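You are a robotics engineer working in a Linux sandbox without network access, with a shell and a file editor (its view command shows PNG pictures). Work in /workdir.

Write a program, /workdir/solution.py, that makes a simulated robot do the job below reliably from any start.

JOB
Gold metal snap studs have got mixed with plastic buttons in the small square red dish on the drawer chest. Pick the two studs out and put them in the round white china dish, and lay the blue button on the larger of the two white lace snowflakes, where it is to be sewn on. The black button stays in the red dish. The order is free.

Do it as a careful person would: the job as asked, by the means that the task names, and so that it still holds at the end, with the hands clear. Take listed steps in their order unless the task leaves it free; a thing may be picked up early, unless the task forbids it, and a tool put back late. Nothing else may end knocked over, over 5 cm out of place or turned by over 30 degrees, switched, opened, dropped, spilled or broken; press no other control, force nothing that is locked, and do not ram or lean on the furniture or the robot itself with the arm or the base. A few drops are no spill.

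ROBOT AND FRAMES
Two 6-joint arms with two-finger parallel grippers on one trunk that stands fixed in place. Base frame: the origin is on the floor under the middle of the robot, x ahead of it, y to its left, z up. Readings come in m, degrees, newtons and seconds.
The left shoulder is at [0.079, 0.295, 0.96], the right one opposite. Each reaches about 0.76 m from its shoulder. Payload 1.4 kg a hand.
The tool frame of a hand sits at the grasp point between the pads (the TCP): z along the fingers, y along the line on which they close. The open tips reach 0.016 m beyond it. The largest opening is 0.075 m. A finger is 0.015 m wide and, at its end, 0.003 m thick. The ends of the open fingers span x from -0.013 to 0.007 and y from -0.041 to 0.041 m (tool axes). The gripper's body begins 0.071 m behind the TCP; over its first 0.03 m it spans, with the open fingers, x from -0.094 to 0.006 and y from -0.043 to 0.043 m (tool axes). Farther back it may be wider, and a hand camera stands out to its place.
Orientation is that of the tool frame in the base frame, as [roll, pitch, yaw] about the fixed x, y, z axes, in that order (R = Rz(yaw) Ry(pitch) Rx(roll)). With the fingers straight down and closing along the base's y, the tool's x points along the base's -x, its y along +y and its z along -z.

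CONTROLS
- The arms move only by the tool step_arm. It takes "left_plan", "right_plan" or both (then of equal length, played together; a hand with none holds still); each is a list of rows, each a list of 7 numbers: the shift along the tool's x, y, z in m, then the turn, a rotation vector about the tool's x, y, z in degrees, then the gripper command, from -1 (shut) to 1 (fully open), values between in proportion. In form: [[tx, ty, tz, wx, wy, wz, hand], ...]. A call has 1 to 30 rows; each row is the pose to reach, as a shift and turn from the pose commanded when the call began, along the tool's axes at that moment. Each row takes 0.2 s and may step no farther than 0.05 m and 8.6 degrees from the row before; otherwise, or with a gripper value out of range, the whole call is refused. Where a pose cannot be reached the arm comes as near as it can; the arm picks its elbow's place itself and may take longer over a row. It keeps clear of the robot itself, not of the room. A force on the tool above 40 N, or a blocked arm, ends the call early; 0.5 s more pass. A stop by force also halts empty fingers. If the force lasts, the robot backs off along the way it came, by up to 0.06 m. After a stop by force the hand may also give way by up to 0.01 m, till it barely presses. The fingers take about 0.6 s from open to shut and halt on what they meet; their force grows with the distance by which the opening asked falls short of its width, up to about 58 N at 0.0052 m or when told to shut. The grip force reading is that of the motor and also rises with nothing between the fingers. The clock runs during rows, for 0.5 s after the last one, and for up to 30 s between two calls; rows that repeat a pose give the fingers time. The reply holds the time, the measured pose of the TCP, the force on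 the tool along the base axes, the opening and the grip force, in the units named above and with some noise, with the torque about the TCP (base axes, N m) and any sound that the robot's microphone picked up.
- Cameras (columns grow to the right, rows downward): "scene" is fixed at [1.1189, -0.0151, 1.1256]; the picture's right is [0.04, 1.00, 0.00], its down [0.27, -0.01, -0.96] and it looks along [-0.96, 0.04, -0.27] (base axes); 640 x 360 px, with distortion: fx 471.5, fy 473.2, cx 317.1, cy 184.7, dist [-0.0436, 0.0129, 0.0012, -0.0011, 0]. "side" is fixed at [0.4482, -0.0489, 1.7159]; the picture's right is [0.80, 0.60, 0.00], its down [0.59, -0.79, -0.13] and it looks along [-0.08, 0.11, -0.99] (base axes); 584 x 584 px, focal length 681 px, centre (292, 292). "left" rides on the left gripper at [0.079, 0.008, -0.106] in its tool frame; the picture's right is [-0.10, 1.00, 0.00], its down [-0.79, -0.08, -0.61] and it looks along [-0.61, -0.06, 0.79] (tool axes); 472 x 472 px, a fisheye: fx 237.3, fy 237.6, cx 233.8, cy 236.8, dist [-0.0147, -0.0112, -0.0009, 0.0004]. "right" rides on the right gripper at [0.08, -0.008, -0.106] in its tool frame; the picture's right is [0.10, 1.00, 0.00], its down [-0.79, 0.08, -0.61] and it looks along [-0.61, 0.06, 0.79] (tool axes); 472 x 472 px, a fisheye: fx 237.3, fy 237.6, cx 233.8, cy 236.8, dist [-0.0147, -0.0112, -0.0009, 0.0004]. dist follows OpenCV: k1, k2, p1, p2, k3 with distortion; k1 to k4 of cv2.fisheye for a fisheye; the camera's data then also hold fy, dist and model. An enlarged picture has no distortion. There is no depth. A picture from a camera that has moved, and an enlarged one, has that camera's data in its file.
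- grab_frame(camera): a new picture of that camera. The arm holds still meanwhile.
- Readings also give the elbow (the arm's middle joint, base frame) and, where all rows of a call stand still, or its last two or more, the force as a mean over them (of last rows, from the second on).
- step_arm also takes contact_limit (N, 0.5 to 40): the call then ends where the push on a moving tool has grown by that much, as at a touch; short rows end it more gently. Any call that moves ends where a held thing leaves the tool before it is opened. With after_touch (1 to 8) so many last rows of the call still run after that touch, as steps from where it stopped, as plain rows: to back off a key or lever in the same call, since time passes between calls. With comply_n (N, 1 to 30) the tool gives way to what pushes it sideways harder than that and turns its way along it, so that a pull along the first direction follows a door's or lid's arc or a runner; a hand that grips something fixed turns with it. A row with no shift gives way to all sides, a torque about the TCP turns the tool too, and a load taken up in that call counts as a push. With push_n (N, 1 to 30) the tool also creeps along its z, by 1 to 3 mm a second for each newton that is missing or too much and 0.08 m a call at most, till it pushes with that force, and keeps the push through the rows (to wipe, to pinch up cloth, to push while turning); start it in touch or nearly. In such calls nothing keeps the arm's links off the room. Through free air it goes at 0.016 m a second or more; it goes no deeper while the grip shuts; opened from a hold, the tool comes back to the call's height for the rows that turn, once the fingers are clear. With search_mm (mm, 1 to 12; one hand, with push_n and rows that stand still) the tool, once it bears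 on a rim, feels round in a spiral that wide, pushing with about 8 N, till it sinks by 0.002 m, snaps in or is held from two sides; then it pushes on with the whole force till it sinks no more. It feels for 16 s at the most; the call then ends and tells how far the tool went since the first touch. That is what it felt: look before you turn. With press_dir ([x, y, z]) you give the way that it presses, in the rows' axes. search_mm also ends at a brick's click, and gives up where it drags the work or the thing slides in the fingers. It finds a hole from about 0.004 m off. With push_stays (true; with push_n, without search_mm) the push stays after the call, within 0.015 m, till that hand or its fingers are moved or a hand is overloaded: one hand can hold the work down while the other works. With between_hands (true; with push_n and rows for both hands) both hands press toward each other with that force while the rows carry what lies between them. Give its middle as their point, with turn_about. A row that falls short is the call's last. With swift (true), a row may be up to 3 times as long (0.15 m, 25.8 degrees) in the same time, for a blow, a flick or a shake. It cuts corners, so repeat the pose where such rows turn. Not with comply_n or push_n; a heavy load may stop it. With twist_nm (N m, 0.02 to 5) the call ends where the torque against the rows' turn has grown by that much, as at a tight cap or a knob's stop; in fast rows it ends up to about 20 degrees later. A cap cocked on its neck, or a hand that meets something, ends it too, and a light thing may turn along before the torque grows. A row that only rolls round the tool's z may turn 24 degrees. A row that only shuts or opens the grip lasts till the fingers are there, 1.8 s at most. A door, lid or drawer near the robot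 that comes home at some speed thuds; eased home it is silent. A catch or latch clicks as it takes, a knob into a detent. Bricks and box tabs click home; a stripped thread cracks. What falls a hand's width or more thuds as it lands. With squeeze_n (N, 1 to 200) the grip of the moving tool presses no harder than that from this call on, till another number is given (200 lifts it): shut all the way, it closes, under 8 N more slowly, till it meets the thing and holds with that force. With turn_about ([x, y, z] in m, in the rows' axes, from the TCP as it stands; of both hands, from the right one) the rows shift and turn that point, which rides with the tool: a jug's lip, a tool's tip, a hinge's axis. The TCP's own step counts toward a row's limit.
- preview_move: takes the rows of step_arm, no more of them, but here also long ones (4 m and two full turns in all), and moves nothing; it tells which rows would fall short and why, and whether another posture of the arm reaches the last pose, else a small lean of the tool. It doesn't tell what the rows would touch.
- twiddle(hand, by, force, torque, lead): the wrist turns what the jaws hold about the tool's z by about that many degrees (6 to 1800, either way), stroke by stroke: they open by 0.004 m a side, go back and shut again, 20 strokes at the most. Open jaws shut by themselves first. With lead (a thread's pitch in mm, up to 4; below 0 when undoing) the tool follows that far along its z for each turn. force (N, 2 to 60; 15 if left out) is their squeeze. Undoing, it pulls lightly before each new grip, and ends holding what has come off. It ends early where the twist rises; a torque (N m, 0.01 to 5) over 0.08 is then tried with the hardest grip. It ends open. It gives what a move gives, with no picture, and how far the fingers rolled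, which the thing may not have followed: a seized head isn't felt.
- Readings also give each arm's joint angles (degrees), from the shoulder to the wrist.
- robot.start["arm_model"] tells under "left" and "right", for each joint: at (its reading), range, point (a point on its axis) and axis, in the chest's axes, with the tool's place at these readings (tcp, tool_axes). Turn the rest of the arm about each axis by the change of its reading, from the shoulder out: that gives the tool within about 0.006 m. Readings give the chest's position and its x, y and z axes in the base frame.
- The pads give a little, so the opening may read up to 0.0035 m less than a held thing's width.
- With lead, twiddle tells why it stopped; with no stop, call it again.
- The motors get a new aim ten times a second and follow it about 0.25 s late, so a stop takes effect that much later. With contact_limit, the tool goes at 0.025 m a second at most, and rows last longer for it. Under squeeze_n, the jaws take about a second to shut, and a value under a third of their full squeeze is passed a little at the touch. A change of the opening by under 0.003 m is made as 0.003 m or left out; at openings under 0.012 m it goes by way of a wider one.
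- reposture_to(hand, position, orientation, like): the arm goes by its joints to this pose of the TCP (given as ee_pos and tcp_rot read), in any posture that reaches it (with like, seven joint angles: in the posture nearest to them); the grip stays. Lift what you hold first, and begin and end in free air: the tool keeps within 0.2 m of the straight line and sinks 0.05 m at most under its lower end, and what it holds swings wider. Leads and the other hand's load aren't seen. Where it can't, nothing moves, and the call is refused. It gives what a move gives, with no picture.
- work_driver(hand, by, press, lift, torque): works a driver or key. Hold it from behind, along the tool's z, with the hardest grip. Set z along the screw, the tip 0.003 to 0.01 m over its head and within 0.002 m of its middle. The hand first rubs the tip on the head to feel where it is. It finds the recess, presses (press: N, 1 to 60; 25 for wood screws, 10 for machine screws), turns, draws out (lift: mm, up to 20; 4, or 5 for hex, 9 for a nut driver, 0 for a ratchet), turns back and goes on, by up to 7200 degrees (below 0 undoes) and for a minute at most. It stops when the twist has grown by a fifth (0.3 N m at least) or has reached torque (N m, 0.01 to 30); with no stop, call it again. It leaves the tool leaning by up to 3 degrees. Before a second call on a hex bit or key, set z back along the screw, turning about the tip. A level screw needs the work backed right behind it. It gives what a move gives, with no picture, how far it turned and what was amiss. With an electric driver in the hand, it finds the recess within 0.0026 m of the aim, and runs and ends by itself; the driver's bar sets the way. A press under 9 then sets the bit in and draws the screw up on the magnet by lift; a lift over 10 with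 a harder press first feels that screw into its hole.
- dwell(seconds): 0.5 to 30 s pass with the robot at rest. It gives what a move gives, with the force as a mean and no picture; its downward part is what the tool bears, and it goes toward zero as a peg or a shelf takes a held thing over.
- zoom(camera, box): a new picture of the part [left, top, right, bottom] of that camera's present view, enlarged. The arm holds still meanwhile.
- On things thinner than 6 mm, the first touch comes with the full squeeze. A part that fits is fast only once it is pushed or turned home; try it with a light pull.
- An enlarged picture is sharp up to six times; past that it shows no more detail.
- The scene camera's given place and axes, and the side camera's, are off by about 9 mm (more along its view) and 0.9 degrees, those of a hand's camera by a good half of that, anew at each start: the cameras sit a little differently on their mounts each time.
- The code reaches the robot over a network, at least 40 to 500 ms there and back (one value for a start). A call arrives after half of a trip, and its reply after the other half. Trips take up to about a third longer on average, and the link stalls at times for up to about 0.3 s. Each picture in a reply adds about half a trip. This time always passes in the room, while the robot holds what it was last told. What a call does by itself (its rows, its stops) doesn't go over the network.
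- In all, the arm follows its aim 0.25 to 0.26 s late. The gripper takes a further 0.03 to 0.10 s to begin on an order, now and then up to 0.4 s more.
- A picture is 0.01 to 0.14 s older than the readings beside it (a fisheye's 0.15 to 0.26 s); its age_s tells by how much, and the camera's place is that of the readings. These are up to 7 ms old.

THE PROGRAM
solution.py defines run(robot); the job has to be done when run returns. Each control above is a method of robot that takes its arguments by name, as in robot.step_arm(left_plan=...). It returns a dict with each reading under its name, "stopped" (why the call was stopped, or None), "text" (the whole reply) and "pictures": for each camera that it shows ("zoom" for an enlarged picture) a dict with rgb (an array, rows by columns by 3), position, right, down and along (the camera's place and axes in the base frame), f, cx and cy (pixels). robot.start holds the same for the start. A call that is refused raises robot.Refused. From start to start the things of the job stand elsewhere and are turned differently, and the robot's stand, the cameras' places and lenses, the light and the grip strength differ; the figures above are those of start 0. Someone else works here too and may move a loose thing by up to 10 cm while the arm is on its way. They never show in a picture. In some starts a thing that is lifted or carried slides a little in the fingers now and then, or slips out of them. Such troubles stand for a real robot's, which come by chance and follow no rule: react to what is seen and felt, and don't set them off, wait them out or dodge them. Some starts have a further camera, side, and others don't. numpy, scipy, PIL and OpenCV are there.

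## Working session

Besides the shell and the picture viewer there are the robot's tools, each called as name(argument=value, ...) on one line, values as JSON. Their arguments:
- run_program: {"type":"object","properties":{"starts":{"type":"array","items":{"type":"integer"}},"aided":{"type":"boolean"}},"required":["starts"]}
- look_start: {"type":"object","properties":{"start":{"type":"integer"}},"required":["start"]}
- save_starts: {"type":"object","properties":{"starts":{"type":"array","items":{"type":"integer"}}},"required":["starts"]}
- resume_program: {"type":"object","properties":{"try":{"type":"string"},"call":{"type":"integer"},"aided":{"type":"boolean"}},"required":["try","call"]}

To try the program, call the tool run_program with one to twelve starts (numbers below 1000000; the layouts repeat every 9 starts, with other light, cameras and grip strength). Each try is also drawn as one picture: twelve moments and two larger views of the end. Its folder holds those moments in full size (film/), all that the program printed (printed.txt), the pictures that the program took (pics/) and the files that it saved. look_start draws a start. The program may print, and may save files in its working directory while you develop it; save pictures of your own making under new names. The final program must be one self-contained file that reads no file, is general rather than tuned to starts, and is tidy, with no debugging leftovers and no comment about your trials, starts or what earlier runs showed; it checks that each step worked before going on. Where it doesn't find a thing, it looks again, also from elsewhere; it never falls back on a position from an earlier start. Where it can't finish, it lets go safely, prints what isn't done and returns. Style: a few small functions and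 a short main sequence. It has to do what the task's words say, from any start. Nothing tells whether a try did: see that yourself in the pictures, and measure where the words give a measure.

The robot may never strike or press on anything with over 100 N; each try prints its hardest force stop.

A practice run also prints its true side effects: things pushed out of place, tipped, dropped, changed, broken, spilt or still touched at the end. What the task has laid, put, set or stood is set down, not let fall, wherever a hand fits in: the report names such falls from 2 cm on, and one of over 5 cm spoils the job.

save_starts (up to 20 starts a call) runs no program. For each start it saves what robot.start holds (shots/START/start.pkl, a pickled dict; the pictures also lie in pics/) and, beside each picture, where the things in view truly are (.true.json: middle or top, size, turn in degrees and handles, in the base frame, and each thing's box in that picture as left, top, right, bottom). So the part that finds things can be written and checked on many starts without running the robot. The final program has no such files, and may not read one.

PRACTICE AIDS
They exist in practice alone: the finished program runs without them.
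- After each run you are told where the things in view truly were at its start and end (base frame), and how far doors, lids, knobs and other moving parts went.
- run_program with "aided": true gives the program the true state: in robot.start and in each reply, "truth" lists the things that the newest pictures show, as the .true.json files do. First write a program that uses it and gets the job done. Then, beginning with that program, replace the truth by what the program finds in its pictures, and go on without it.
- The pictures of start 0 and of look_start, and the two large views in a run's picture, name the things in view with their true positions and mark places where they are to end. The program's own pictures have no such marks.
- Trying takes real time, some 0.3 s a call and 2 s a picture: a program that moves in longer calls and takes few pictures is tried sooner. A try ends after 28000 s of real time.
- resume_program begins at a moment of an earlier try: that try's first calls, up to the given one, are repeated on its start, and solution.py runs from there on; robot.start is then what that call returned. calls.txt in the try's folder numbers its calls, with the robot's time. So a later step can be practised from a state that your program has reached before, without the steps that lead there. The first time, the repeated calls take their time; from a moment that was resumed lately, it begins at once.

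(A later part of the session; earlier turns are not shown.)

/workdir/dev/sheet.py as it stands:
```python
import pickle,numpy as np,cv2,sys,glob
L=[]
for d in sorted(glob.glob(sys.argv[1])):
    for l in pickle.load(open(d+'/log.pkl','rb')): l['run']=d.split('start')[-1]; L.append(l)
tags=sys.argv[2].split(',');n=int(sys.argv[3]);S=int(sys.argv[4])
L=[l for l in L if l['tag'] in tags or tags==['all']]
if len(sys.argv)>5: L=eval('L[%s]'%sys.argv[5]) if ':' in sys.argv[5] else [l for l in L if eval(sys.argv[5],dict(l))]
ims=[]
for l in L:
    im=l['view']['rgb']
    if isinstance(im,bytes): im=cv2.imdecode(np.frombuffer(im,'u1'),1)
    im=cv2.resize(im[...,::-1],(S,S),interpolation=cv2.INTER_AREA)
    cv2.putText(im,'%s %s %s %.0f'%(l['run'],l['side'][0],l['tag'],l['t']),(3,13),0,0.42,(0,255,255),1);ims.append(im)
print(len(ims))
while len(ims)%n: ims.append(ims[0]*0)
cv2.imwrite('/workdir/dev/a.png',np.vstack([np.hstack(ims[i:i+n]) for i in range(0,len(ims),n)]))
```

run_program(starts=[41,42,44,46,47,48,49,50,51,52,53,54])

```text
start 41: the program ran to its end; ended at 855 s after 580 calls; force stops 0; side effects: stud dish was pushed out of place; picture: runs/019_start41/film.png
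truly, at the start (base frame, m): snap stud middle [0.432, 0.028, 0.767], turned -90.0 degrees; bead dish middle [0.462, -0.196, 0.78], turned 99.0 degrees; snap stud middle [0.432, -0.008, 0.767], turned -90.0 degrees; button middle [0.468, -0.008, 0.767], turned -90.0 degrees; large lace snowflake middle [0.47, 0.191, 0.763], turned -78.0 degrees; stud dish middle [0.45, 0.01, 0.767], turned -90.0 degrees; button middle [0.468, 0.028, 0.766], turned -90.0 degrees; small lace snowflake middle [0.516, 0.095, 0.763], turned -85.0 degrees; christmas stocking middle [0.55, -0.061, 0.762], its own corners [[0.562, 0.169, 0.763], [0.432, -0.215, 0.766], [0.731, -0.004, 0.763], [0.643, 0.124, 0.764]], 100% lying open; top chest drawer middle [0.568, 0.03, 0.684], slid to 0.0 (shut 0.0, open 0.344); lace bowl middle [0.68, -0.191, 0.778], turned -78.0 degrees; quilted placemat middle [0.68, 0.127, 0.761], its own corners [[0.472, 0.275, 0.762], [0.614, -0.104, 0.762], [0.899, -0.018, 0.762], [0.744, 0.36, 0.762]], 100% lying open; tumbler ruler middle [0.733, 0.151, 0.859], turned -62.0 degrees
truly, at the end (base frame, m): snap stud middle [0.455, -0.198, 0.771], turned -66.0 degrees; bead dish middle [0.462, -0.196, 0.78], turned 100.0 degrees; snap stud middle [0.465, -0.186, 0.771], turned -125.0 degrees; button middle [0.472, 0.201, 0.767], turned 18.0 degrees; large lace snowflake middle [0.47, 0.191, 0.763], turned -78.0 degrees; small lace snowflake middle [0.516, 0.095, 0.763], turned -85.0 degrees; stud dish middle [0.417, -0.019, 0.766], turned -37.0 degrees; lace house middle [0.574, -0.493, 0.813], turned -57.0 degrees; button middle [0.396, -0.005, 0.766], turned -34.0 degrees; table runner middle [0.493, -0.555, 0.746], its own corners [[0.04, -0.378, 0.746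], [0.04, -0.74, 0.746], [0.946, -0.74, 0.746], [0.946, -0.362, 0.746]], 100% lying open; christmas stocking middle [0.55, -0.062, 0.763], its own corners [[0.562, 0.169, 0.763], [0.432, -0.215, 0.766], [0.731, -0.003, 0.763], [0.639, 0.123, 0.765]], 100% lying open; lace card middle [0.698, -0.464, 0.819], turned -90.0 degrees; lace bowl middle [0.68, -0.191, 0.778], turned -78.0 degrees
truly, parts that move: top chest drawer slides from 0 (shut) to 344 (open) mm: 0 at the start, 0 to 0 on the way, 0 at the end; second chest drawer slides from 0 (shut) to 344 (open) mm: 0 at the start, 0 to 0 on the way, 0 at the end; third chest drawer slides from 0 (shut) to 344 (open) mm: 0 at the start, 0 to 0 on the way, 0 at the end

start 42: the program ran to its end; ended at 240 s after 224 calls; force stops 0; side effects: none; picture: runs/019_start42/film.png
truly, at the start (base frame, m): snap stud middle [0.432, 0.028, 0.767], turned -90.0 degrees; bead dish middle [0.456, -0.233, 0.779], turned 114.0 degrees; snap stud middle [0.432, -0.008, 0.767], turned -90.0 degrees; button middle [0.468, -0.008, 0.767], turned -90.0 degrees; large lace snowflake middle [0.47, 0.191, 0.763], turned -78.0 degrees; stud dish middle [0.45, 0.01, 0.767], turned -90.0 degrees; button middle [0.468, 0.028, 0.766], turned -90.0 degrees; christmas stocking middle [0.55, -0.06, 0.762], its own corners [[0.562, 0.169, 0.763], [0.432, -0.216, 0.761], [0.731, -0.004, 0.763], [0.643, 0.124, 0.764]], 100% lying open; small lace snowflake middle [0.516, 0.095, 0.763], turned -85.0 degrees; top chest drawer middle [0.568, 0.03, 0.684], slid to 0.0 (shut 0.0, open 0.344); lace bowl middle [0.68, -0.191, 0.778], turned -78.0 degrees
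truly, at the end (base frame, m): snap stud middle [0.463, -0.246, 0.77], turned -100.0 degrees; bead dish middle [0.455, -0.232, 0.779], turned 114.0 degrees; snap stud middle [0.448, -0.235, 0.77], turned -120.0 degrees; button middle [0.476, 0.189, 0.767], turned -10.0 degrees; large lace snowflake middle [0.47, 0.191, 0.763], turned -78.0 degrees; small lace snowflake middle [0.516, 0.095, 0.763], turned -85.0 degrees; lace house middle [0.574, -0.493, 0.813], turned -57.0 degrees; button middle [0.465, 0.032, 0.766], turned -91.0 degrees; stud dish middle [0.448, 0.016, 0.766], turned -92.0 degrees; table runner middle [0.493, -0.555, 0.746], its own corners [[0.04, -0.378, 0.746], [0.04, -0.74, 0.746], [0.946, -0.74, 0.746], [0.946, -0.362, 0.746]], 100% lying open; christmas stocking middle [0.55, -0.06, 0.762], its own corners [[0.562, 0.169, 0.763], [0.432, -0.216, 0.761], [0.731, -0.004, 0.763], [0.643, 0.124, 0.764]], 100% lying open; lace card middle [0.698, -0.464, 0.819], turned -90.0 degrees; lace bowl middle [0.68, -0.191, 0.778], turned -78.0 degrees
truly, parts that move: top chest drawer slides from 0 (shut) to 344 (open) mm: 0 at the start, 0 to 0 on the way, 0 at the end; second chest drawer slides from 0 (shut) to 344 (open) mm: 0 at the start, 0 to 0 on the way, 0 at the end; third chest drawer slides from 0 (shut) to 344 (open) mm: 0 at the start, 0 to 0 on the way, 0 at the end

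start 44: the program ran to its end; ended at 225 s after 193 calls; force stops 0; side effects: none; picture: runs/019_start44/film.png
truly, at the start (base frame, m): snap stud middle [0.432, -0.022, 0.766], turned -90.0 degrees; bead dish middle [0.464, -0.243, 0.78], turned -82.0 degrees; snap stud middle [0.432, -0.058, 0.767], turned -90.0 degrees; button middle [0.468, -0.058, 0.766], turned -90.0 degrees; large lace snowflake middle [0.47, 0.141, 0.763], turned -78.0 degrees; stud dish middle [0.45, -0.04, 0.766], turned -90.0 degrees; button middle [0.468, -0.022, 0.766], turned -90.0 degrees; small lace snowflake middle [0.516, 0.045, 0.763], turned -85.0 degrees; christmas stocking middle [0.55, -0.111, 0.762], its own corners [[0.562, 0.119, 0.763], [0.43, -0.266, 0.762], [0.731, -0.054, 0.763], [0.643, 0.074, 0.764]], 100% lying open; top chest drawer middle [0.568, -0.02, 0.684], slid to 0.0 (shut 0.0, open 0.344); tumbler ruler middle [0.733, 0.101, 0.859], turned -62.0 degrees; quilted placemat middle [0.68, 0.077, 0.761], its own corners [[0.472, 0.225, 0.762], [0.614, -0.154, 0.762], [0.899, -0.068, 0.762], [0.744, 0.31, 0.762]], 100% lying open; lace bowl middle [0.68, -0.241, 0.778], turned -78.0 degrees
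truly, at the end (base frame, m): snap stud middle [0.464, -0.248, 0.771], turned -78.0 degrees; bead dish middle [0.464, -0.245, 0.78], turned -81.0 degrees; snap stud middle [0.445, -0.242, 0.771], turned -127.0 degrees; button middle [0.472, 0.139, 0.767], turned -109.0 degrees; large lace snowflake middle [0.47, 0.141, 0.763], turned -78.0 degrees; stud dish middle [0.454, -0.033, 0.767], turned -90.0 degrees; christmas stocking middle [0.55, -0.11, 0.762], its own corners [[0.562, 0.119, 0.763], [0.429, -0.266, 0.762], [0.731, -0.054, 0.763], [0.643, 0.074, 0.764]], 100% lying open; button middle [0.469, -0.017, 0.766], turned -88.0 degrees; small lace snowflake middle [0.516, 0.045, 0.763], turned -85.0 degrees; lace house middle [0.574, -0.543, 0.813], turned -57.0 degrees; lace bowl middle [0.68, -0.241, 0.778], turned -78.0 degrees; table runner middle [0.493, -0.605, 0.746], its own corners [[0.04, -0.428, 0.746], [0.04, -0.79, 0.746], [0.946, -0.79, 0.746], [0.946, -0.412, 0.746]], 100% lying open
truly, parts that move: top chest drawer slides from 0 (shut) to 344 (open) mm: 0 at the start, 0 to 0 on the way, 0 at the end; second chest drawer slides from 0 (shut) to 344 (open) mm: 0 at the start, 0 to 0 on the way, 0 at the end; third chest drawer slides from 0 (shut) to 344 (open) mm: 0 at the start, 0 to 0 on the way, 0 at the end; fourth chest drawer slides from 0 (shut) to 344 (open) mm: 0 at the start, 0 to 0 on the way, 0 at the end

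start 46: the program ran to its end; ended at 239 s after 190 calls; force stops 0; side effects: none; picture: runs/019_start46/film.png
truly, at the start (base frame, m): snap stud middle [0.432, 0.028, 0.767], turned -90.0 degrees; bead dish middle [0.46, -0.198, 0.78], turned 158.0 degrees; snap stud middle [0.432, -0.008, 0.767], turned -90.0 degrees; button middle [0.468, -0.008, 0.767], turned -90.0 degrees; large lace snowflake middle [0.47, 0.191, 0.763], turned -78.0 degrees; stud dish middle [0.45, 0.01, 0.767], turned -90.0 degrees; button middle [0.468, 0.028, 0.766], turned -90.0 degrees; small lace snowflake middle [0.516, 0.095, 0.763], turned -85.0 degrees; christmas stocking middle [0.55, -0.061, 0.762], its own corners [[0.562, 0.169, 0.763], [0.431, -0.216, 0.762], [0.731, -0.004, 0.763], [0.643, 0.124, 0.764]], 100% lying open; top chest drawer middle [0.568, 0.03, 0.684], slid to 0.0 (shut 0.0, open 0.344); lace bowl middle [0.68, -0.191, 0.778], turned -78.0 degrees
truly, at the end (base frame, m): snap stud middle [0.45, -0.201, 0.771], turned -77.0 degrees; bead dish middle [0.46, -0.198, 0.78], turned 158.0 degrees; snap stud middle [0.46, -0.193, 0.772], turned -124.0 degrees; button middle [0.472, 0.19, 0.767], turned -8.0 degrees; large lace snowflake middle [0.47, 0.191, 0.763], turned -78.0 degrees; small lace snowflake middle [0.516, 0.095, 0.763], turned -85.0 degrees; lace house middle [0.574, -0.493, 0.813], turned -57.0 degrees; button middle [0.469, 0.03, 0.766], turned -89.0 degrees; stud dish middle [0.455, 0.013, 0.767], turned -90.0 degrees; table runner middle [0.493, -0.555, 0.746], its own corners [[0.04, -0.378, 0.746], [0.04, -0.74, 0.746], [0.946, -0.74, 0.746], [0.946, -0.362, 0.746]], 100% lying open; christmas stocking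 middle [0.55, -0.061, 0.762], its own corners [[0.562, 0.169, 0.763], [0.431, -0.216, 0.762], [0.731, -0.004, 0.763], [0.643, 0.124, 0.764]], 100% lying open; lace card middle [0.698, -0.464, 0.819], turned -90.0 degrees; lace bowl middle [0.68, -0.191, 0.778], turned -78.0 degrees
truly, parts that move: top chest drawer slides from 0 (shut) to 344 (open) mm: 0 at the start, 0 to 0 on the way, 0 at the end; second chest drawer slides from 0 (shut) to 344 (open) mm: 0 at the start, 0 to 0 on the way, 0 at the end; third chest drawer slides from 0 (shut) to 344 (open) mm: 0 at the start, 0 to 0 on the way, 0 at the end

start 47: the program ran to its end; ended at 296 s after 216 calls; force stops 0; side effects: none; picture: runs/019_start47/film.png
truly, at the start (base frame, m): snap stud middle [0.382, 0.028, 0.767], turned -90.0 degrees; bead dish middle [0.408, -0.201, 0.78], turned 67.0 degrees; snap stud middle [0.382, -0.008, 0.767], turned -90.0 degrees; button middle [0.418, -0.008, 0.767], turned -90.0 degrees; large lace snowflake middle [0.42, 0.191, 0.763], turned -78.0 degrees; stud dish middle [0.4, 0.01, 0.767], turned -90.0 degrees; button middle [0.418, 0.028, 0.766], turned -90.0 degrees; small lace snowflake middle [0.466, 0.095, 0.763], turned -85.0 degrees; christmas stocking middle [0.5, -0.061, 0.762], its own corners [[0.512, 0.169, 0.763], [0.381, -0.214, 0.763], [0.681, -0.004, 0.763], [0.593, 0.124, 0.764]], 100% lying open; lace bowl middle [0.63, -0.191, 0.778], turned -78.0 degrees; top chest drawer middle [0.518, 0.03, 0.684], slid to 0.0 (shut 0.0, open 0.344); quilted placemat middle [0.63, 0.127, 0.761], its own corners [[0.422, 0.275, 0.762], [0.564, -0.104, 0.762], [0.849, -0.018, 0.762], [0.694, 0.36, 0.762]], 100% lying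 open; tumbler ruler middle [0.683, 0.151, 0.859], turned -62.0 degrees; lace house middle [0.524, -0.493, 0.813], turned -57.0 degrees
truly, at the end (base frame, m): snap stud middle [0.415, -0.202, 0.771], turned -66.0 degrees; bead dish middle [0.408, -0.2, 0.78], turned 67.0 degrees; snap stud middle [0.4, -0.205, 0.771], turned -118.0 degrees; button middle [0.429, 0.191, 0.767], turned -15.0 degrees; large lace snowflake middle [0.42, 0.191, 0.763], turned -78.0 degrees; small lace snowflake middle [0.466, 0.096, 0.763], turned -85.0 degrees; lace house middle [0.524, -0.493, 0.813], turned -57.0 degrees; button middle [0.415, 0.031, 0.766], turned -90.0 degrees; stud dish middle [0.399, 0.015, 0.766], turned -91.0 degrees; table runner middle [0.443, -0.555, 0.746], its own corners [[-0.01, -0.377, 0.746], [-0.01, -0.74, 0.746], [0.896, -0.74, 0.746], [0.896, -0.362, 0.746]], 100% lying open; christmas stocking middle [0.5, -0.06, 0.762], its own corners [[0.513, 0.169, 0.763], [0.381, -0.213, 0.763], [0.681, -0.004, 0.763], [0.593, 0.124, 0.764]], 100% lying open; lace card middle [0.648, -0.464, 0.819], turned -90.0 degrees; lace bowl middle [0.63, -0.191, 0.778], turned -78.0 degrees; tumbler ruler middle [0.683, 0.151, 0.859], turned -62.0 degrees; quilted placemat middle [0.63, 0.127, 0.761], its own corners [[0.422, 0.275, 0.762], [0.564, -0.104, 0.762], [0.849, -0.018, 0.762], [0.694, 0.36, 0.762]], 100% lying open; wrought easel middle [0.697, 0.154, 0.887], turned -62.0 degrees
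truly, parts that move: top chest drawer slides from 0 (shut) to 344 (open) mm: 0 at the start, 0 to 0 on the way, 0 at the end; second chest drawer slides from 0 (shut) to 344 (open) mm: 0 at the start, 0 to 0 on the way, 0 at the end; third chest drawer slides from 0 (shut) to 344 (open) mm: 0 at the start, 0 to 0 on the way, 0 at the end

start 48: the program ran to its end; ended at 255 s after 189 calls; force stops 0; side effects: none; picture: runs/019_start48/film.png
truly, at the start (base frame, m): snap stud middle [0.432, 0.028, 0.767], turned -90.0 degrees; bead dish middle [0.448, -0.206, 0.78], turned -4.0 degrees; snap stud middle [0.432, -0.008, 0.767], turned -90.0 degrees; button middle [0.468, -0.008, 0.767], turned -90.0 degrees; large lace snowflake middle [0.47, 0.191, 0.763], turned -78.0 degrees; stud dish middle [0.45, 0.01, 0.767], turned -90.0 degrees; button middle [0.468, 0.028, 0.766], turned -90.0 degrees; small lace snowflake middle [0.516, 0.095, 0.763], turned -85.0 degrees; christmas stocking middle [0.55, -0.061, 0.762], its own corners [[0.562, 0.169, 0.763], [0.434, -0.212, 0.761], [0.731, -0.004, 0.763], [0.643, 0.124, 0.764]], 100% lying open; top chest drawer middle [0.568, 0.03, 0.684], slid to 0.0 (shut 0.0, open 0.344)
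truly, at the end (base frame, m): snap stud middle [0.448, -0.195, 0.771], turned -68.0 degrees; bead dish middle [0.448, -0.207, 0.78], turned -4.0 degrees; snap stud middle [0.442, -0.208, 0.771], turned -116.0 degrees; button middle [0.471, 0.191, 0.767], turned -9.0 degrees; large lace snowflake middle [0.47, 0.191, 0.763], turned -78.0 degrees; small lace snowflake middle [0.516, 0.095, 0.763], turned -85.0 degrees; button middle [0.471, 0.033, 0.766], turned -89.0 degrees; lace house middle [0.574, -0.493, 0.813], turned -57.0 degrees; stud dish middle [0.455, 0.017, 0.766], turned -90.0 degrees; table runner middle [0.493, -0.555, 0.746], its own corners [[0.04, -0.378, 0.746], [0.04, -0.74, 0.746], [0.946, -0.74, 0.746], [0.946, -0.362, 0.746]], 100% lying open; christmas stocking middle [0.55, -0.061, 0.762], its own corners [[0.562, 0.169, 0.763], [0.434, -0.212, 0.761], [0.731, -0.004, 0.763], [0.643, 0.124, 0.764]], 100% lying open; lace card middle [0.698, -0.464, 0.819], turned -90.0 degrees; lace bowl middle [0.68, -0.191, 0.778], turned -78.0 degrees
truly, parts that move: top chest drawer slides from 0 (shut) to 344 (open) mm: 0 at the start, 0 to 0 on the way, 0 at the end; second chest drawer slides from 0 (shut) to 344 (open) mm: 0 at the start, 0 to 0 on the way, 0 at the end; third chest drawer slides from 0 (shut) to 344 (open) mm: 0 at the start, 0 to 0 on the way, 0 at the end; fourth chest drawer slides from 0 (shut) to 344 (open) mm: -0 at the start, -0 to -0 on the way, -0 at the end

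start 49: the program ran to its end; ended at 252 s after 204 calls; force stops 0; side effects: none; picture: runs/019_start49/film.png
truly, at the start (base frame, m): snap stud middle [0.432, -0.022, 0.767], turned -90.0 degrees; bead dish middle [0.473, -0.259, 0.78], turned -176.0 degrees; snap stud middle [0.432, -0.058, 0.767], turned -90.0 degrees; button middle [0.468, -0.058, 0.767], turned -90.0 degrees; large lace snowflake middle [0.47, 0.141, 0.763], turned -78.0 degrees; stud dish middle [0.45, -0.04, 0.767], turned -90.0 degrees; button middle [0.468, -0.022, 0.766], turned -90.0 degrees; small lace snowflake middle [0.516, 0.045, 0.763], turned -85.0 degrees; christmas stocking middle [0.55, -0.111, 0.762], its own corners [[0.562, 0.119, 0.763], [0.431, -0.266, 0.762], [0.731, -0.054, 0.763], [0.643, 0.074, 0.764]], 100% lying open; lace bowl middle [0.68, -0.241, 0.778], turned -78.0 degrees; top chest drawer middle [0.568, -0.02, 0.684], slid to 0.0 (shut 0.0, open 0.344)
truly, at the end (base frame, m): snap stud middle [0.447, -0.247, 0.772], turned -72.0 degrees; bead dish middle [0.472, -0.255, 0.78], turned -179.0 degrees; snap stud middle [0.468, -0.255, 0.771], turned -132.0 degrees; button middle [0.466, 0.143, 0.767], turned -22.0 degrees; large lace snowflake middle [0.469, 0.141, 0.763], turned -77.0 degrees; stud dish middle [0.456, -0.034, 0.767], turned -93.0 degrees; christmas stocking middle [0.55, -0.11, 0.762], its own corners [[0.562, 0.119, 0.763], [0.431, -0.263, 0.763], [0.731, -0.054, 0.763], [0.643, 0.074, 0.764]], 100% lying open; button middle [0.472, -0.018, 0.766], turned -92.0 degrees; small lace snowflake middle [0.516, 0.045, 0.763], turned -85.0 degrees; lace house middle [0.574, -0.543, 0.813], turned -57.0 degrees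; table runner middle [0.493, -0.605, 0.746], its own corners [[0.04, -0.428, 0.746], [0.04, -0.79, 0.746], [0.946, -0.79, 0.746], [0.946, -0.412, 0.746]], 100% lying open; lace bowl middle [0.68, -0.241, 0.778], turned -78.0 degrees
truly, parts that move: top chest drawer slides from 0 (shut) to 344 (open) mm: 0 at the start, 0 to 0 on the way, 0 at the end; second chest drawer slides from 0 (shut) to 344 (open) mm: 0 at the start, 0 to 0 on the way, 0 at the end; third chest drawer slides from 0 (shut) to 344 (open) mm: 0 at the start, 0 to 0 on the way, 0 at the end; fourth chest drawer slides from 0 (shut) to 344 (open) mm: 0 at the start, 0 to 0 on the way, 0 at the end

start 50: the program ran to its end; ended at 304 s after 216 calls; force stops 0; side effects: none; picture: runs/019_start50/film.png
truly, at the start (base frame, m): snap stud middle [0.432, 0.028, 0.767], turned -90.0 degrees; bead dish middle [0.462, -0.196, 0.78], turned 100.0 degrees; snap stud middle [0.432, -0.008, 0.767], turned -90.0 degrees; button middle [0.468, -0.008, 0.767], turned -90.0 degrees; large lace snowflake middle [0.47, 0.191, 0.763], turned -78.0 degrees; stud dish middle [0.45, 0.01, 0.767], turned -90.0 degrees; button middle [0.468, 0.028, 0.766], turned -90.0 degrees; small lace snowflake middle [0.516, 0.095, 0.763], turned -85.0 degrees; christmas stocking middle [0.55, -0.061, 0.762], its own corners [[0.562, 0.169, 0.763], [0.432, -0.215, 0.766], [0.731, -0.004, 0.763], [0.643, 0.124, 0.764]], 100% lying open; top chest drawer middle [0.568, 0.03, 0.684], slid to 0.0 (shut 0.0, open 0.344); quilted placemat middle [0.68, 0.127, 0.761], its own corners [[0.472, 0.275, 0.762], [0.614, -0.104, 0.762], [0.899, -0.018, 0.762], [0.744, 0.36, 0.762]], 100% lying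 open; lace bowl middle [0.68, -0.191, 0.778], turned -78.0 degrees; tumbler ruler middle [0.733, 0.151, 0.859], turned -62.0 degrees
truly, at the end (base frame, m): snap stud middle [0.462, -0.208, 0.771], turned -87.0 degrees; bead dish middle [0.462, -0.196, 0.78], turned 99.0 degrees; snap stud middle [0.457, -0.187, 0.771], turned -116.0 degrees; button middle [0.471, 0.19, 0.767], turned -15.0 degrees; large lace snowflake middle [0.469, 0.191, 0.763], turned -77.0 degrees; small lace snowflake middle [0.516, 0.095, 0.763], turned -85.0 degrees; lace house middle [0.574, -0.493, 0.813], turned -57.0 degrees; button middle [0.469, 0.028, 0.766], turned -93.0 degrees; stud dish middle [0.457, 0.011, 0.767], turned -91.0 degrees; table runner middle [0.493, -0.555, 0.746], its own corners [[0.04, -0.378, 0.746], [0.04, -0.74, 0.746], [0.946, -0.74, 0.746], [0.946, -0.362, 0.746]], 100% lying open; christmas stocking middle [0.55, -0.061, 0.762], its own corners [[0.562, 0.169, 0.763], [0.432, -0.215, 0.766], [0.731, -0.004, 0.763], [0.642, 0.124, 0.764]], 100% lying open; lace card middle [0.698, -0.464, 0.819], turned -90.0 degrees; lace bowl middle [0.68, -0.191, 0.778], turned -78.0 degrees
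truly, parts that move: top chest drawer slides from 0 (shut) to 344 (open) mm: 0 at the start, 0 to 0 on the way, 0 at the end; second chest drawer slides from 0 (shut) to 344 (open) mm: 0 at the start, 0 to 0 on the way, 0 at the end; third chest drawer slides from 0 (shut) to 344 (open) mm: 0 at the start, 0 to 0 on the way, 0 at the end
Not done: the black button is not to be seen in the red dish.

start 51: the program ran to its end; ended at 535 s after 432 calls; force stops 0; side effects: none; picture: runs/019_start51/film.png
truly, at the start (base frame, m): snap stud middle [0.432, 0.028, 0.767], turned -90.0 degrees; bead dish middle [0.456, -0.233, 0.779], turned 114.0 degrees; snap stud middle [0.432, -0.008, 0.767], turned -90.0 degrees; button middle [0.468, -0.008, 0.767], turned -90.0 degrees; large lace snowflake middle [0.47, 0.191, 0.763], turned -78.0 degrees; stud dish middle [0.45, 0.01, 0.767], turned -90.0 degrees; button middle [0.468, 0.028, 0.766], turned -90.0 degrees; small lace snowflake middle [0.516, 0.096, 0.763], turned -85.0 degrees; christmas stocking middle [0.55, -0.06, 0.762], its own corners [[0.562, 0.169, 0.763], [0.432, -0.216, 0.761], [0.731, -0.004, 0.763], [0.643, 0.124, 0.764]], 100% lying open; top chest drawer middle [0.568, 0.03, 0.684], slid to 0.0 (shut 0.0, open 0.344); lace bowl middle [0.68, -0.191, 0.778], turned -78.0 degrees; quilted placemat middle [0.68, 0.127, 0.761], its own corners [[0.472, 0.275, 0.762], [0.614, -0.104, 0.762], [0.899, -0.018, 0.762], [0.744, 0.36, 0.762]], 100% lying open; tumbler ruler middle [0.733, 0.151, 0.859], turned -62.0 degrees
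truly, at the end (base frame, m): snap stud middle [0.447, -0.24, 0.77], turned -71.0 degrees; bead dish middle [0.455, -0.231, 0.779], turned 112.0 degrees; snap stud middle [0.442, -0.219, 0.771], turned -162.0 degrees; button middle [0.472, 0.189, 0.767], turned -10.0 degrees; large lace snowflake middle [0.469, 0.191, 0.763], turned -78.0 degrees; small lace snowflake middle [0.516, 0.096, 0.763], turned -85.0 degrees; lace house middle [0.574, -0.493, 0.813], turned -57.0 degrees; button middle [0.459, 0.035, 0.766], turned -91.0 degrees; stud dish middle [0.442, 0.015, 0.766], turned -91.0 degrees; table runner middle [0.493, -0.555, 0.746], its own corners [[0.04, -0.378, 0.746], [0.04, -0.74, 0.746], [0.946, -0.74, 0.746], [0.946, -0.362, 0.746]], 100% lying open; christmas stocking middle [0.55, -0.061, 0.762], its own corners [[0.562, 0.169, 0.763], [0.432, -0.216, 0.761], [0.731, -0.004, 0.763], [0.642, 0.124, 0.764]], 100% lying open; lace card middle [0.698, -0.464, 0.819], turned -90.0 degrees; lace bowl middle [0.68, -0.191, 0.778], turned -78.0 degrees
truly, parts that move: top chest drawer slides from 0 (shut) to 344 (open) mm: 0 at the start, 0 to 0 on the way, 0 at the end; second chest drawer slides from 0 (shut) to 344 (open) mm: 0 at the start, 0 to 0 on the way, 0 at the end; third chest drawer slides from 0 (shut) to 344 (open) mm: 0 at the start, 0 to 0 on the way, 0 at the end; fourth chest drawer slides from 0 (shut) to 344 (open) mm: 0 at the start, 0 to 0 on the way, 0 at the end

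start 52: the program ran to its end; ended at 207 s after 192 calls; force stops 0; side effects: none; picture: runs/019_start52/film.png
truly, at the start (base frame, m): snap stud middle [0.382, -0.022, 0.767], turned -90.0 degrees; bead dish middle [0.412, -0.277, 0.779], turned 5.0 degrees; snap stud middle [0.382, -0.058, 0.767], turned -90.0 degrees; button middle [0.418, -0.058, 0.767], turned -90.0 degrees; large lace snowflake middle [0.42, 0.141, 0.763], turned -78.0 degrees; stud dish middle [0.4, -0.04, 0.767], turned -90.0 degrees; button middle [0.418, -0.022, 0.766], turned -90.0 degrees; small lace snowflake middle [0.466, 0.045, 0.763], turned -85.0 degrees; christmas stocking middle [0.5, -0.111, 0.762], its own corners [[0.512, 0.119, 0.763], [0.382, -0.266, 0.761], [0.681, -0.054, 0.763], [0.593, 0.074, 0.764]], 100% lying open; top chest drawer middle [0.518, -0.02, 0.684], slid to 0.0 (shut 0.0, open 0.344); lace bowl middle [0.63, -0.241, 0.778], turned -78.0 degrees; quilted placemat middle [0.63, 0.077, 0.761], its own corners [[0.422, 0.225, 0.762], [0.564, -0.154, 0.762], [0.849, -0.068, 0.762], [0.694, 0.31, 0.762]], 100% lying open; tumbler ruler middle [0.683, 0.101, 0.859], turned -62.0 degrees
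truly, at the end (base frame, m): snap stud middle [0.393, -0.277, 0.77], turned -77.0 degrees; bead dish middle [0.412, -0.277, 0.779], turned 5.0 degrees; snap stud middle [0.403, -0.289, 0.77], turned -136.0 degrees; button middle [0.427, 0.138, 0.767], turned -22.0 degrees; large lace snowflake middle [0.42, 0.141, 0.763], turned -78.0 degrees; stud dish middle [0.401, -0.039, 0.767], turned -92.0 degrees; christmas stocking middle [0.5, -0.111, 0.762], its own corners [[0.512, 0.119, 0.763], [0.382, -0.266, 0.761], [0.681, -0.054, 0.763], [0.593, 0.074, 0.764]], 100% lying open; small lace snowflake middle [0.466, 0.045, 0.763], turned -85.0 degrees; button middle [0.418, -0.022, 0.766], turned -91.0 degrees; lace house middle [0.524, -0.543, 0.813], turned -57.0 degrees; lace bowl middle [0.63, -0.241, 0.778], turned -78.0 degrees; table runner middle [0.443, -0.605, 0.746], its own corners [[-0.01, -0.427, 0.746], [-0.01, -0.79, 0.746], [0.896, -0.79, 0.746], [0.896, -0.412, 0.746]], 100% lying open; lace card middle [0.648, -0.514, 0.819], turned -90.0 degrees; tumbler ruler middle [0.683, 0.101, 0.859], turned -62.0 degrees; quilted placemat middle [0.63, 0.077, 0.761], its own corners [[0.422, 0.225, 0.762], [0.564, -0.154, 0.762], [0.849, -0.068, 0.762], [0.694, 0.31, 0.762]], 100% lying open; wrought easel middle [0.697, 0.104, 0.887], turned -62.0 degrees
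truly, parts that move: top chest drawer slides from 0 (shut) to 344 (open) mm: 0 at the start, 0 to 0 on the way, 0 at the end; second chest drawer slides from 0 (shut) to 344 (open) mm: 0 at the start, 0 to 0 on the way, 0 at the end; third chest drawer slides from 0 (shut) to 344 (open) mm: 0 at the start, 0 to 0 on the way, 0 at the end

start 53: the program ran to its end; ended at 278 s after 212 calls; force stops 0; side effects: none; picture: runs/019_start53/film.png
truly, at the start (base frame, m): snap stud middle [0.432, -0.022, 0.766], turned -90.0 degrees; bead dish middle [0.464, -0.243, 0.78], turned -82.0 degrees; snap stud middle [0.432, -0.058, 0.767], turned -90.0 degrees; button middle [0.468, -0.058, 0.766], turned -90.0 degrees; large lace snowflake middle [0.47, 0.141, 0.763], turned -78.0 degrees; stud dish middle [0.45, -0.04, 0.766], turned -90.0 degrees; button middle [0.468, -0.022, 0.766], turned -90.0 degrees; christmas stocking middle [0.55, -0.111, 0.762], its own corners [[0.562, 0.119, 0.763], [0.43, -0.266, 0.762], [0.731, -0.054, 0.763], [0.643, 0.074, 0.764]], 100% lying open; small lace snowflake middle [0.516, 0.045, 0.763], turned -85.0 degrees; lace bowl middle [0.68, -0.241, 0.778], turned -78.0 degrees; top chest drawer middle [0.568, -0.02, 0.684], slid to 0.0 (shut 0.0, open 0.344)
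truly, at the end (base frame, m): snap stud middle [0.468, -0.229, 0.771], turned -78.0 degrees; bead dish middle [0.463, -0.243, 0.78], turned -82.0 degrees; snap stud middle [0.459, -0.245, 0.771], turned -115.0 degrees; button middle [0.468, 0.14, 0.767], turned -21.0 degrees; large lace snowflake middle [0.47, 0.141, 0.763], turned -78.0 degrees; stud dish middle [0.451, -0.037, 0.767], turned -91.0 degrees; christmas stocking middle [0.55, -0.111, 0.762], its own corners [[0.562, 0.119, 0.763], [0.43, -0.266, 0.762], [0.731, -0.054, 0.763], [0.643, 0.074, 0.764]], 100% lying open; button middle [0.469, -0.02, 0.766], turned -90.0 degrees; small lace snowflake middle [0.516, 0.045, 0.763], turned -85.0 degrees; lace house middle [0.574, -0.543, 0.813], turned -57.0 degrees; table runner middle [0.493, -0.605, 0.746], its own corners [[0.04, -0.428, 0.746], [0.04, -0.79, 0.746], [0.946, -0.79, 0.746], [0.946, -0.412, 0.746]], 100% lying open; lace bowl middle [0.68, -0.241, 0.778], turned -78.0 degrees; lace card middle [0.698, -0.514, 0.819], turned -90.0 degrees
truly, parts that move: top chest drawer slides from 0 (shut) to 344 (open) mm: 0 at the start, 0 to 0 on the way, 0 at the end; second chest drawer slides from 0 (shut) to 344 (open) mm: 0 at the start, 0 to 0 on the way, 0 at the end; third chest drawer slides from 0 (shut) to 344 (open) mm: 0 at the start, 0 to 0 on the way, 0 at the end; fourth chest drawer slides from 0 (shut) to 344 (open) mm: 0 at the start, 0 to 0 on the way, 0 at the end

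start 54: the program ran to its end; ended at 247 s after 218 calls; force stops 0; side effects: none; picture: runs/019_start54/film.png
truly, at the start (base frame, m): snap stud middle [0.432, 0.078, 0.766], turned -90.0 degrees; bead dish middle [0.447, -0.167, 0.78], turned -96.0 degrees; snap stud middle [0.432, 0.042, 0.767], turned -90.0 degrees; button middle [0.468, 0.042, 0.766], turned -90.0 degrees; large lace snowflake middle [0.47, 0.241, 0.763], turned -78.0 degrees; stud dish middle [0.45, 0.06, 0.766], turned -90.0 degrees; button middle [0.468, 0.078, 0.766], turned -90.0 degrees; small lace snowflake middle [0.516, 0.145, 0.763], turned -85.0 degrees; christmas stocking middle [0.55, -0.011, 0.762], its own corners [[0.562, 0.219, 0.763], [0.434, -0.162, 0.761], [0.731, 0.046, 0.763], [0.643, 0.174, 0.764]], 100% lying open; top chest drawer middle [0.568, 0.08, 0.684], slid to 0.0 (shut 0.0, open 0.344)
truly, at the end (base frame, m): snap stud middle [0.449, -0.157, 0.771], turned -26.0 degrees; bead dish middle [0.446, -0.166, 0.78], turned -97.0 degrees; snap stud middle [0.44, -0.168, 0.77], turned -115.0 degrees; button middle [0.468, 0.24, 0.767], turned -8.0 degrees; large lace snowflake middle [0.47, 0.241, 0.763], turned -78.0 degrees; small lace snowflake middle [0.516, 0.145, 0.763], turned -85.0 degrees; button middle [0.47, 0.082, 0.766], turned -90.0 degrees; lace house middle [0.574, -0.443, 0.813], turned -57.0 degrees; stud dish middle [0.456, 0.066, 0.766], turned -92.0 degrees; table runner middle [0.493, -0.505, 0.746], its own corners [[0.04, -0.328, 0.746], [0.04, -0.69, 0.746], [0.946, -0.69, 0.746], [0.946, -0.312, 0.746]], 100% lying open; lace card middle [0.698, -0.414, 0.819], turned -90.0 degrees; christmas stocking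 middle [0.55, -0.01, 0.762], its own corners [[0.562, 0.219, 0.763], [0.433, -0.161, 0.761], [0.731, 0.046, 0.763], [0.643, 0.174, 0.764]], 100% lying open; tumbler ruler middle [0.733, 0.201, 0.859], turned -62.0 degrees; lace bowl middle [0.68, -0.141, 0.778], turned -78.0 degrees; quilted placemat middle [0.68, 0.177, 0.761], its own corners [[0.472, 0.325, 0.762], [0.614, -0.054, 0.762], [0.899, 0.032, 0.762], [0.744, 0.41, 0.762]], 100% lying open
truly, parts that move: top chest drawer slides from 0 (shut) to 344 (open) mm: 0 at the start, 0 to 0 on the way, 0 at the end; second chest drawer slides from 0 (shut) to 344 (open) mm: 0 at the start, 0 to 0 on the way, 0 at the end; third chest drawer slides from 0 (shut) to 344 (open) mm: 0 at the start, 0 to 0 on the way, 0 at the end
```

```bash
cd /workdir; for s in 41 51 50; do echo == $s; cat runs/019_start$s/brief.txt | sed -E 's/rel z/down/g' | cut -c1-330; done
```

```text
== 41

  right table 755 sag [-1.3  4.9  1.4] eye [  64.4   -2.8 -116.8] | n=0 | 
    t36 loose [416.7  32.  765.5] | r0.1 yaw-50 lean2 b3 op23 | z766.3 | shut g11.8 | rel [1.6 1.3 0.7] g11.8 | carry [ 440.5 -200.5  768.9] g11.8 | down768.4 F1.7 | n=1 | 
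    t110 loose [418.2   1.8 765.9] | r0.2 yaw10 lean4 b1 op22 | z763.9 | shut g11.8 | rel [0.4 1.2 0.7] g11.8 | carry [ 451.5 -187.5  767. ] g11.8 | down768.3 F2.4 | n=2 | 
  left table 787 sag [ 1.8 -1.6  0.5] eye [  74.4    7.8 -122.2] | n=0 | 
    t219 loose [470.   16.  777.5] | r0.2 yaw-50 lean8 b6 op29 | z770.3 | z770.4 | shut g0.0 | rel [3.2 1.3 2. ] g29.1 | carry None g29.1 | n=0 | 
    t302 loose [478.2  14.5 777.5] | r0.2 yaw30 lean8 b6 op28 | z767.2 | z769.0 | shut g0.0 | rel [ 1.5 -0.3  2. ] g28.0 | carry None g28.0 | n=0 | 
    t390 loose [478.2  -8.8 777.5] | r2.8 yaw-50 lean13 b6 op26 | z770.6 | z770.8 | ease [0.5 1.7 0.9] | shut g0.0 | rel [5.5 1.5 2. ] g26.0 | carry None g26.0 | n=0 | 
    t475 loose [491.5   1.5 777.5] | r0.9 yaw-50 lean24 b3 op27 | z763.6 | shut g2.2 | down763.7 F3.3 | rel None g27.4 | carry None g27.4 | n=0 | 
    t534 loose [473.   -1.3 777.5] | r4.5 yaw90 lean30 b1 op27 | z769.7 | ease [0.  0.8 0.8] | shut g2.2 | down769.7 F0.0 | rel None g27.2 | carry None g27.2 | n=0 | 
    t597 loose [434.    5.2 777.5] | r0.1 yaw0 lean2 b5 op30 | z768.0 | z768.7 | shut g0.0 | rel [5.5 0.7 2. ] g30.0 | carry None g30.0 | n=0 | 
    t682 loose [443.2  11.2 777.5] | r0.1 yaw-70 lean2 b6 op29 | z770.1 | shut g0.0 | rel [11.3 -1.2  2. ] g29.1 | carry None g29.1 | n=0 | 
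    t740 loose [415.7  10.  777.5] | r0.0 yaw20 lean2 b4 op31 | z768.1 | z766.4 | shut g21.0 | rel [6.  1.3 2. ] g21.0 | carry [472.7 209.5 767.1] g21.0 | down765.1 F1.6 | n=1 | n=1
== 51

  right table 759 sag [ 1.8  4.  -2.3] eye [  72.7   -2.9 -117.9] | n=0 | 
    t33 loose [422.8  38.  763.7] | r0.2 yaw-50 lean2 b3 op22 | z765.9 | shut g11.8 | rel [1.  0.2 0.7] g11.8 | carry [ 436.  -231.4  768.8] g11.8 | down767.7 F-0.2 | n=1 | 
    t101 loose [423.    5.  765.8] | r0.2 yaw0 lean4 b1 op22 | z765.6 | z765.5 | shut g0.0 | rel [-1.2 -0.8  0.7] g22.0 | carry None g22.0 | n=1 | 
    t169 loose [412.5  -4.  765.8] | r24.9 yaw30 lean2 b0 op15 | z766.6 | z766.2 | z773.6 | ease [ 0.1 -0.2  0.8] | shut g0.0 | rel [-3.6 -0.5 -2.1] g14.8 | carry None g14.8 | n=1 | 
    t261 loose [408.3   1.  765.8] | r17.4 yaw0 lean2 b0 op15 | z765.0 | z765.7 | z772.6 | ease [ 0.1 -0.3  0.8] | shut g0.0 | rel [-2.  -1.3 -1.1] g14.8 | carry None g14.8 | n=1 | 
    t355 loose [406.5  -5.3 765.8] | r11.0 yaw0 lean2 b0 op15 | z765.5 | z765.6 | shut g11.8 | rel [ 1.  -0.   0.7] g11.8 | carry [ 430.  -215.4  768.4] g11.8 | down767.4 F2.9 | n=2 | 
  left table 759 sag [ 0.4 -0.  -1.7] eye [  70.5    6.5 -122.4] | n=0 | 
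    t468 loose [460.6 -10.5 767.4] | r0.1 yaw-60 lean4 b5 op29 | z765.6 | shut g20.9 | rel [4.8 0.9 2. ] g20.9 | carry [469.  189.5 766.4] g20.9 | down765.7 F-0.2 | n=1 | n=1
== 50

  right table 753 sag [-0.8  4.   2.4] eye [  77.6   -8.  -130.7] | n=0 | 
    t33 loose [416.3  35.4 767. ] | r0.1 yaw-40 lean2 b3 op23 | z766.1 | shut g11.8 | STOP 65.9 rise stopped in row 4 (right hand): the held thing left [419.9  31.3 767.6] | rel [3.2 0.1 0.7] g3.8 | carry [ 444.3 -196.8  768.8] g3.8 | down769.7 F0.5 | n=1 | 
    t102 loose [414.5   4.7 765.8] | r0.2 yaw0 lean4 b1 op21 | z764.4 | shut g11.8 | rel [0.3 1.2 0.7] g11.8 | carry [ 446.3 -185.8  767.3] g11.8 | down768.0 F3.4 | n=2 | 
  left table 758 sag [ 2.1 -2.6 -1.9] eye [  80.4   12.8 -128.5] | n=0 | 
    t203 loose [483.2  -6.5 767.8] | r0.5 yaw-50 lean18 b3 op28 | z764.2 | z764.4 | shut g20.9 | rel [0.7 1.9 2. ] g20.5 | carry [477.6 195.3 765.3] g20.5 | down764.2 F2.6 | n=1 | n=0
```

```bash
cd /workdir && grep -n "left table" -B12 -A75 runs/019_start41/notes.txt | cut -c1-200; python dev/sheet.py 'runs/019_start41' calibrate,locate,find_loose,count,touch 6 260 '170<t<300'
```

```text
145-r 177.1 rise want [ 7.2  2.  49.7] moved [ 3.9  1.2 37.4] at [ 456.1 -186.8  805.7] F [1.4, 0.9, -1.9] gap 0.0199  
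146-r 178.7 rise want [ 0.   0.  12.3] moved [ 1.2  0.1 13.8] at [ 457.3 -186.6  819.4] F [4.9, 0.9, -1.3] gap 0.0199  
147-r 180.6 locate want [-28.4 -17.9  38.6] moved [-28.5 -16.5  40.5] at [ 428.8 -203.1  859.9] F [4.6, 2.2, 0.7] gap 0.0748  
148-   find white dish 1.72 [ 447.3 -197.5  798. ] 0
149-located white dish 1.72 [ 447.3 -197.5  798. ] 0
150-# n=2
151-r 184.2  want [-129.   -97.   109.2] moved [-129.8  -98.6  106.5] at [ 299.1 -301.6  966.4] F [0.2, -0.1, -1.6] gap 0.0748  
152-l 187.0 calibrate want [185.8 -59.5 -58.7] moved [181.5 -58.6 -54.8] at [481.4 240.9 913.9] F [-5.3, 2.1, -0.7] gap 0.075  
153-l 190.9 calibrate want [-17.5 -88.1  -3.9] moved [-14.8 -90.3  -3.3] at [466.6 150.6 910.6] F [-4.9, 2.0, -1.2] gap 0.075  
154-l 194.4 calibrate want [-42.1 -78.6  -0.6] moved [-40.9 -78.1  -0.9] at [425.7  72.5 909.7] F [1.4, 0.5, 0.3] gap 0.075  
155-l 198.2 calibrate want [-56.5 -71.3   0.3] moved [-57.9 -70.1  -0.7] at [367.7   2.5 909.1] F [-4.3, 4.1, -1.8] gap 0.075  
156-# 
157:  left table 787 sag [ 1.8 -1.6  0.5] eye [  74.4    7.8 -122.2]
158-   find red dish 0.35 [574.4  61.9 805.5] 54
159-   find red dish 1.15 [452.6  30.6 784.5] 2
160-   find red dish 1.76 [452.7  33.5 784.5] 2
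161-   find red dish 1.81 [455.7  36.5 781.5] 2
162-   find white dish 0.41 [440.4 208.9 826.5] 0
163-   find white dish 0.52 [430.6 158.6 826.5] 0
164-   find white dish 0.68 [434.7 145.5 826.5] 0
165-   find white dish 0.62 [ 456.7 -136.5  826.5] 0
166-   find large snowflake 1.87 [458.4 205.9 789.5] 0
167-   find large snowflake 1.89 [456.6 205.6 789.5] 0
168-   find large snowflake 0.38 [455.7 205.5 789.5] 0
169-   find large snowflake 0.35 [390.7   1.5 789.5] 0
170-l 210.3 locate want [ 62.9  44.1 -24.1] moved [ 65.1  43.4 -21.3] at [441.3  46.8 889.3] F [0.1, -0.1, 1.6] gap 0.075  
171-   find red dish 1.80 [453.7  33.5 781.5] 2
172-located red dish 1.80 [453.7  33.5 781.5] 2
173-l 215.4 locate want [ -4.2 163.4 -17.8] moved [ -5.8 164.5 -24.5] at [435.5 211.3 864.8] F [4.2, -0.5, 0.3] gap 0.075  
174-   find large snowflake 1.70 [462.6 207.6 774.5] 0
175-located large snowflake 1.70 [462.6 207.6 774.5] 0
176-# n=0
177-l 219.1 locate want [   1.7 -166.7    6.7] moved [   2.1 -167.6   12.4] at [437.6  43.8 877.2] F [-2.7, 2.1, -0.6] gap 0.075  
178-   find red dish 1.80 [452.7  33.5 782.5] 2
179-located red dish 1.80 [452.7  33.5 782.5] 2
180-   meas 2.83 [470.   16.  777.5] rel [ 42.4  -4.9 -99.7]
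181-# 
182-    t219 loose [470.   16.  777.5]
183-# r0.2 yaw-50 lean8 b6 op29
184-l 225.3 pick want [ 31.1 -26.8   0. ] moved [ 31.  -26.    6.2] at [468.6  17.7 883.5] F [0.6, -0.9, 1.6] gap 0.0297  
185-l 227.5 pick want [ -1.5   5.1 -65.9] moved [-10.5   8.6 -86.6] at [458.2  26.3 796.9] F [5.9, -3.7, -1.2] gap 0.0297  
186-   meas 2.15 [484.2  15.3 779.5] rel [ 13.3  25.  -17.4]
187-l 229.8 lower want [24.5 -5.2 -7.4] moved [27.3 -8.2  0.9] at [485.4  18.1 797.8] F [1.6, -1.4, -1.7] gap 0.0297  
188-   meas 2.75 [482.9  16.  779.5] rel [  1.8  -4.  -18.2]
189-l 232.2 lower want [-3.7  3.5 -8.2] moved [-0.4  0.6  0.6] at [485.   18.7 798.3] F [-8.2, 5.4, 0.2] gap 0.0297  
190-   meas 2.74 [482.9  16.3 779.5] rel [  2.2  -3.5 -18.8]
191-l 234.4 lower want [-3.   2.9 -8.8] moved [-1.7  2.3 -6.9] at [483.3  20.9 791.5] F [-5.5, 3.1, 0.9] gap 0.0297  
192-   meas 2.75 [483.2  16.  779.5] rel [  4.9  -1.3 -11.9]
193-l 236.7 lower want [-1.   0.6 -3. ] moved [-1.   1.2 -4.5] at [482.3  22.1 787. ] F [-5.8, 2.8, 0.1] gap 0.0297  
194-   meas 2.76 [483.4  16.3 779.5] rel [ 5.9  0.2 -7.5]
195-l 238.9 lower want [-0.2  0.  -3. ] moved [-0.2 -0.5 -0.8] at [482.1  21.6 786.2] F [-1.6, 0.2, 1.6] gap 0.0297  
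196-   meas 2.74 [483.2  15.8 779.5] rel [ 5.9  0.2 -6.7]
197-l 241.3 lower want [ 0.  0. -3.] moved [ 0.4 -0.5 -2.8] at [482.5  21.1 783.4] F [0.1, 0.8, 1.9] gap 0.0297  
198-   meas 2.77 [482.9  15.8 779.5] rel [ 5.4 -0.3 -3.9]
199-l 243.6 lower want [-0.7  0.3 -3. ] moved [-1.3  1.2 -4.3] at [481.2  22.3 779.2] F [-1.2, 0.7, 0.8] gap 0.0297  
200-   meas 2.74 [483.2  15.8 779.5] rel [6.7 1.2 0.4]
201-l 245.8 lower want [ 0.2 -0.4 -3. ] moved [ 0.1 -0.6 -2. ] at [481.3  21.7 777.2] F [-2.7, 1.0, 1.5] gap 0.0297  
202-   meas 2.75 [483.2  15.5 779.5] rel [6.3 1.3 2.4]
203-l 248.1 lower want [ 0.2 -0.2 -3. ] moved [ 0.8 -0.4 -2. ] at [482.2  21.3 775.2] F [-1.5, 1.1, 2.1] gap 0.0297  
204-   meas 2.76 [483.2  15.5 779.5] rel [5.8 0.6 4.4]
205-l 250.4 lower want [-0.3  0.1 -3. ] moved [-0.9 -0.2 -4.1] at [481.3  21.1 771.1] F [-5.0, 2.7, 0.7] gap 0.0297  
206-   meas 2.73 [482.7  15.5 779.5] rel [5.7 1.1 8.5]
207-l 252.8 lower want [-0.1  0.2 -3. ] moved [ 0.4 -0.1 -0.3] at [481.7  21.  770.8] F [-4.8, 3.3, 2.6] gap 0.0297  
208-   meas 2.71 [483.2  15.8 779.5] rel [5.4 1.2 8.8]
209-l 255.0 lower want [ 0.  0. -3.] moved [ 0.1  0.  -0.1] at [481.8  21.  770.7] F [-4.3, 2.9, 3.0] gap 0.0297  
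210-   meas 2.73 [483.2  15.8 779.5] rel [5.4 1.1 8.9]
211-l 257.3 lower want [ 0.  0. -3.] moved [ 0.5  0.1 -0.3] at [482.3  21.1 770.3] F [-6.9, 4.5, 4.0] gap 0.0297  
212-# z770.3
213-   meas 2.64 [484.2   8.8 772.3] rel [12.5  0.6  2. ]
214-l 260.0 rise want [ 3.7 -2.4 29.2] moved [-1.   0.4  3.4] at [481.2  21.6 773.7] F [3.5, -2.1, -1.6] gap 0.0297  
215-l 261.8 rise want [ 0.   0.  25.8] moved [ 0.8 -0.6 28.3] at [482.1  21.  802. ] F [0.6, -0.7, -1.3] gap 0.0297  
216-   meas 2.81 [484.2   8.8 772.3] rel [ 12.4  -0.6 -29.7]
217-l 264.1 lower want [  0.5  -6.4 -12. ] moved [ 2.5 -5.  -0.1] at [484.6  16.  801.9] F [-4.4, 3.5, -0.7] gap 0.0297  
218-   meas 2.77 [482.9   8.3 772.3] rel [  7.5  -4.3 -29.6]
219-l 266.4 lower want [ -2.   -1.2 -12. ] moved [ 1.5 -2.5 -6.9] at [486.1  13.5 795. ] F [-1.1, 1.0, 1.9] gap 0.0297  
220-   meas 2.80 [482.4   7.8 772.3] rel [  5.3  -5.7 -22.7]
221-l 268.6 lower want [ -4.6   0.1 -12. ] moved [ -6.4  -1.2 -14.8] at [479.7  12.3 780.2] F [-0.7, 0.6, 0.9] gap 0.0297  
222-   meas 2.77 [483.4   7.  772.3] rel [ 5.6  2.9 -7.9]
223-l 271.0 lower want [ 1.3  0.3 -3. ] moved [-0.3  1.  -3.4] at [479.4  13.3 776.8] F [-5.1, 4.5, 0.7] gap 0.0297  
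224-   meas 2.76 [484.4   7.  772.3] rel [ 6.7  4.3 -4.4]
225-l 273.3 lower want [ 2.1 -0.2 -3. ] moved [ 1.6 -0.5 -3.1] at [481.   12.7 773.7] F [-5.1, 4.0, -0.2] gap 0.0297  
226-   meas 2.74 [484.4   7.3 772.3] rel [ 5.8  2.8 -1.3]
227-l 275.5 lower want [ 1.1  0.2 -3. ] moved [ 1.2 -0.1 -2.2] at [482.2  12.7 771.5] F [-4.0, 3.2, 2.0] gap 0.0297  
228-   meas 2.70 [484.7   7.8 772.3] rel [5.1 2.  0.9]
229-l 277.8 lower want [ 0.5  0.6 -3. ] moved [ 0.5 -0.3 -0.2] at [482.7  12.3 771.3] F [-5.9, 4.0, 1.3] gap 0.0297  
230-   meas 2.72 [484.9   7.5 772.3] rel [5.  1.8 1.1]
231-l 280.2 lower want [ 0.  0. -3.] moved [ 0.1 -0.1 -0.5] at [482.8  12.2 770.8] F [-6.5, 3.5, 1.8] gap 0.0297  
232-   meas 2.73 [485.2   8.  772.3] rel [4.4 2.  1.6]
14
```

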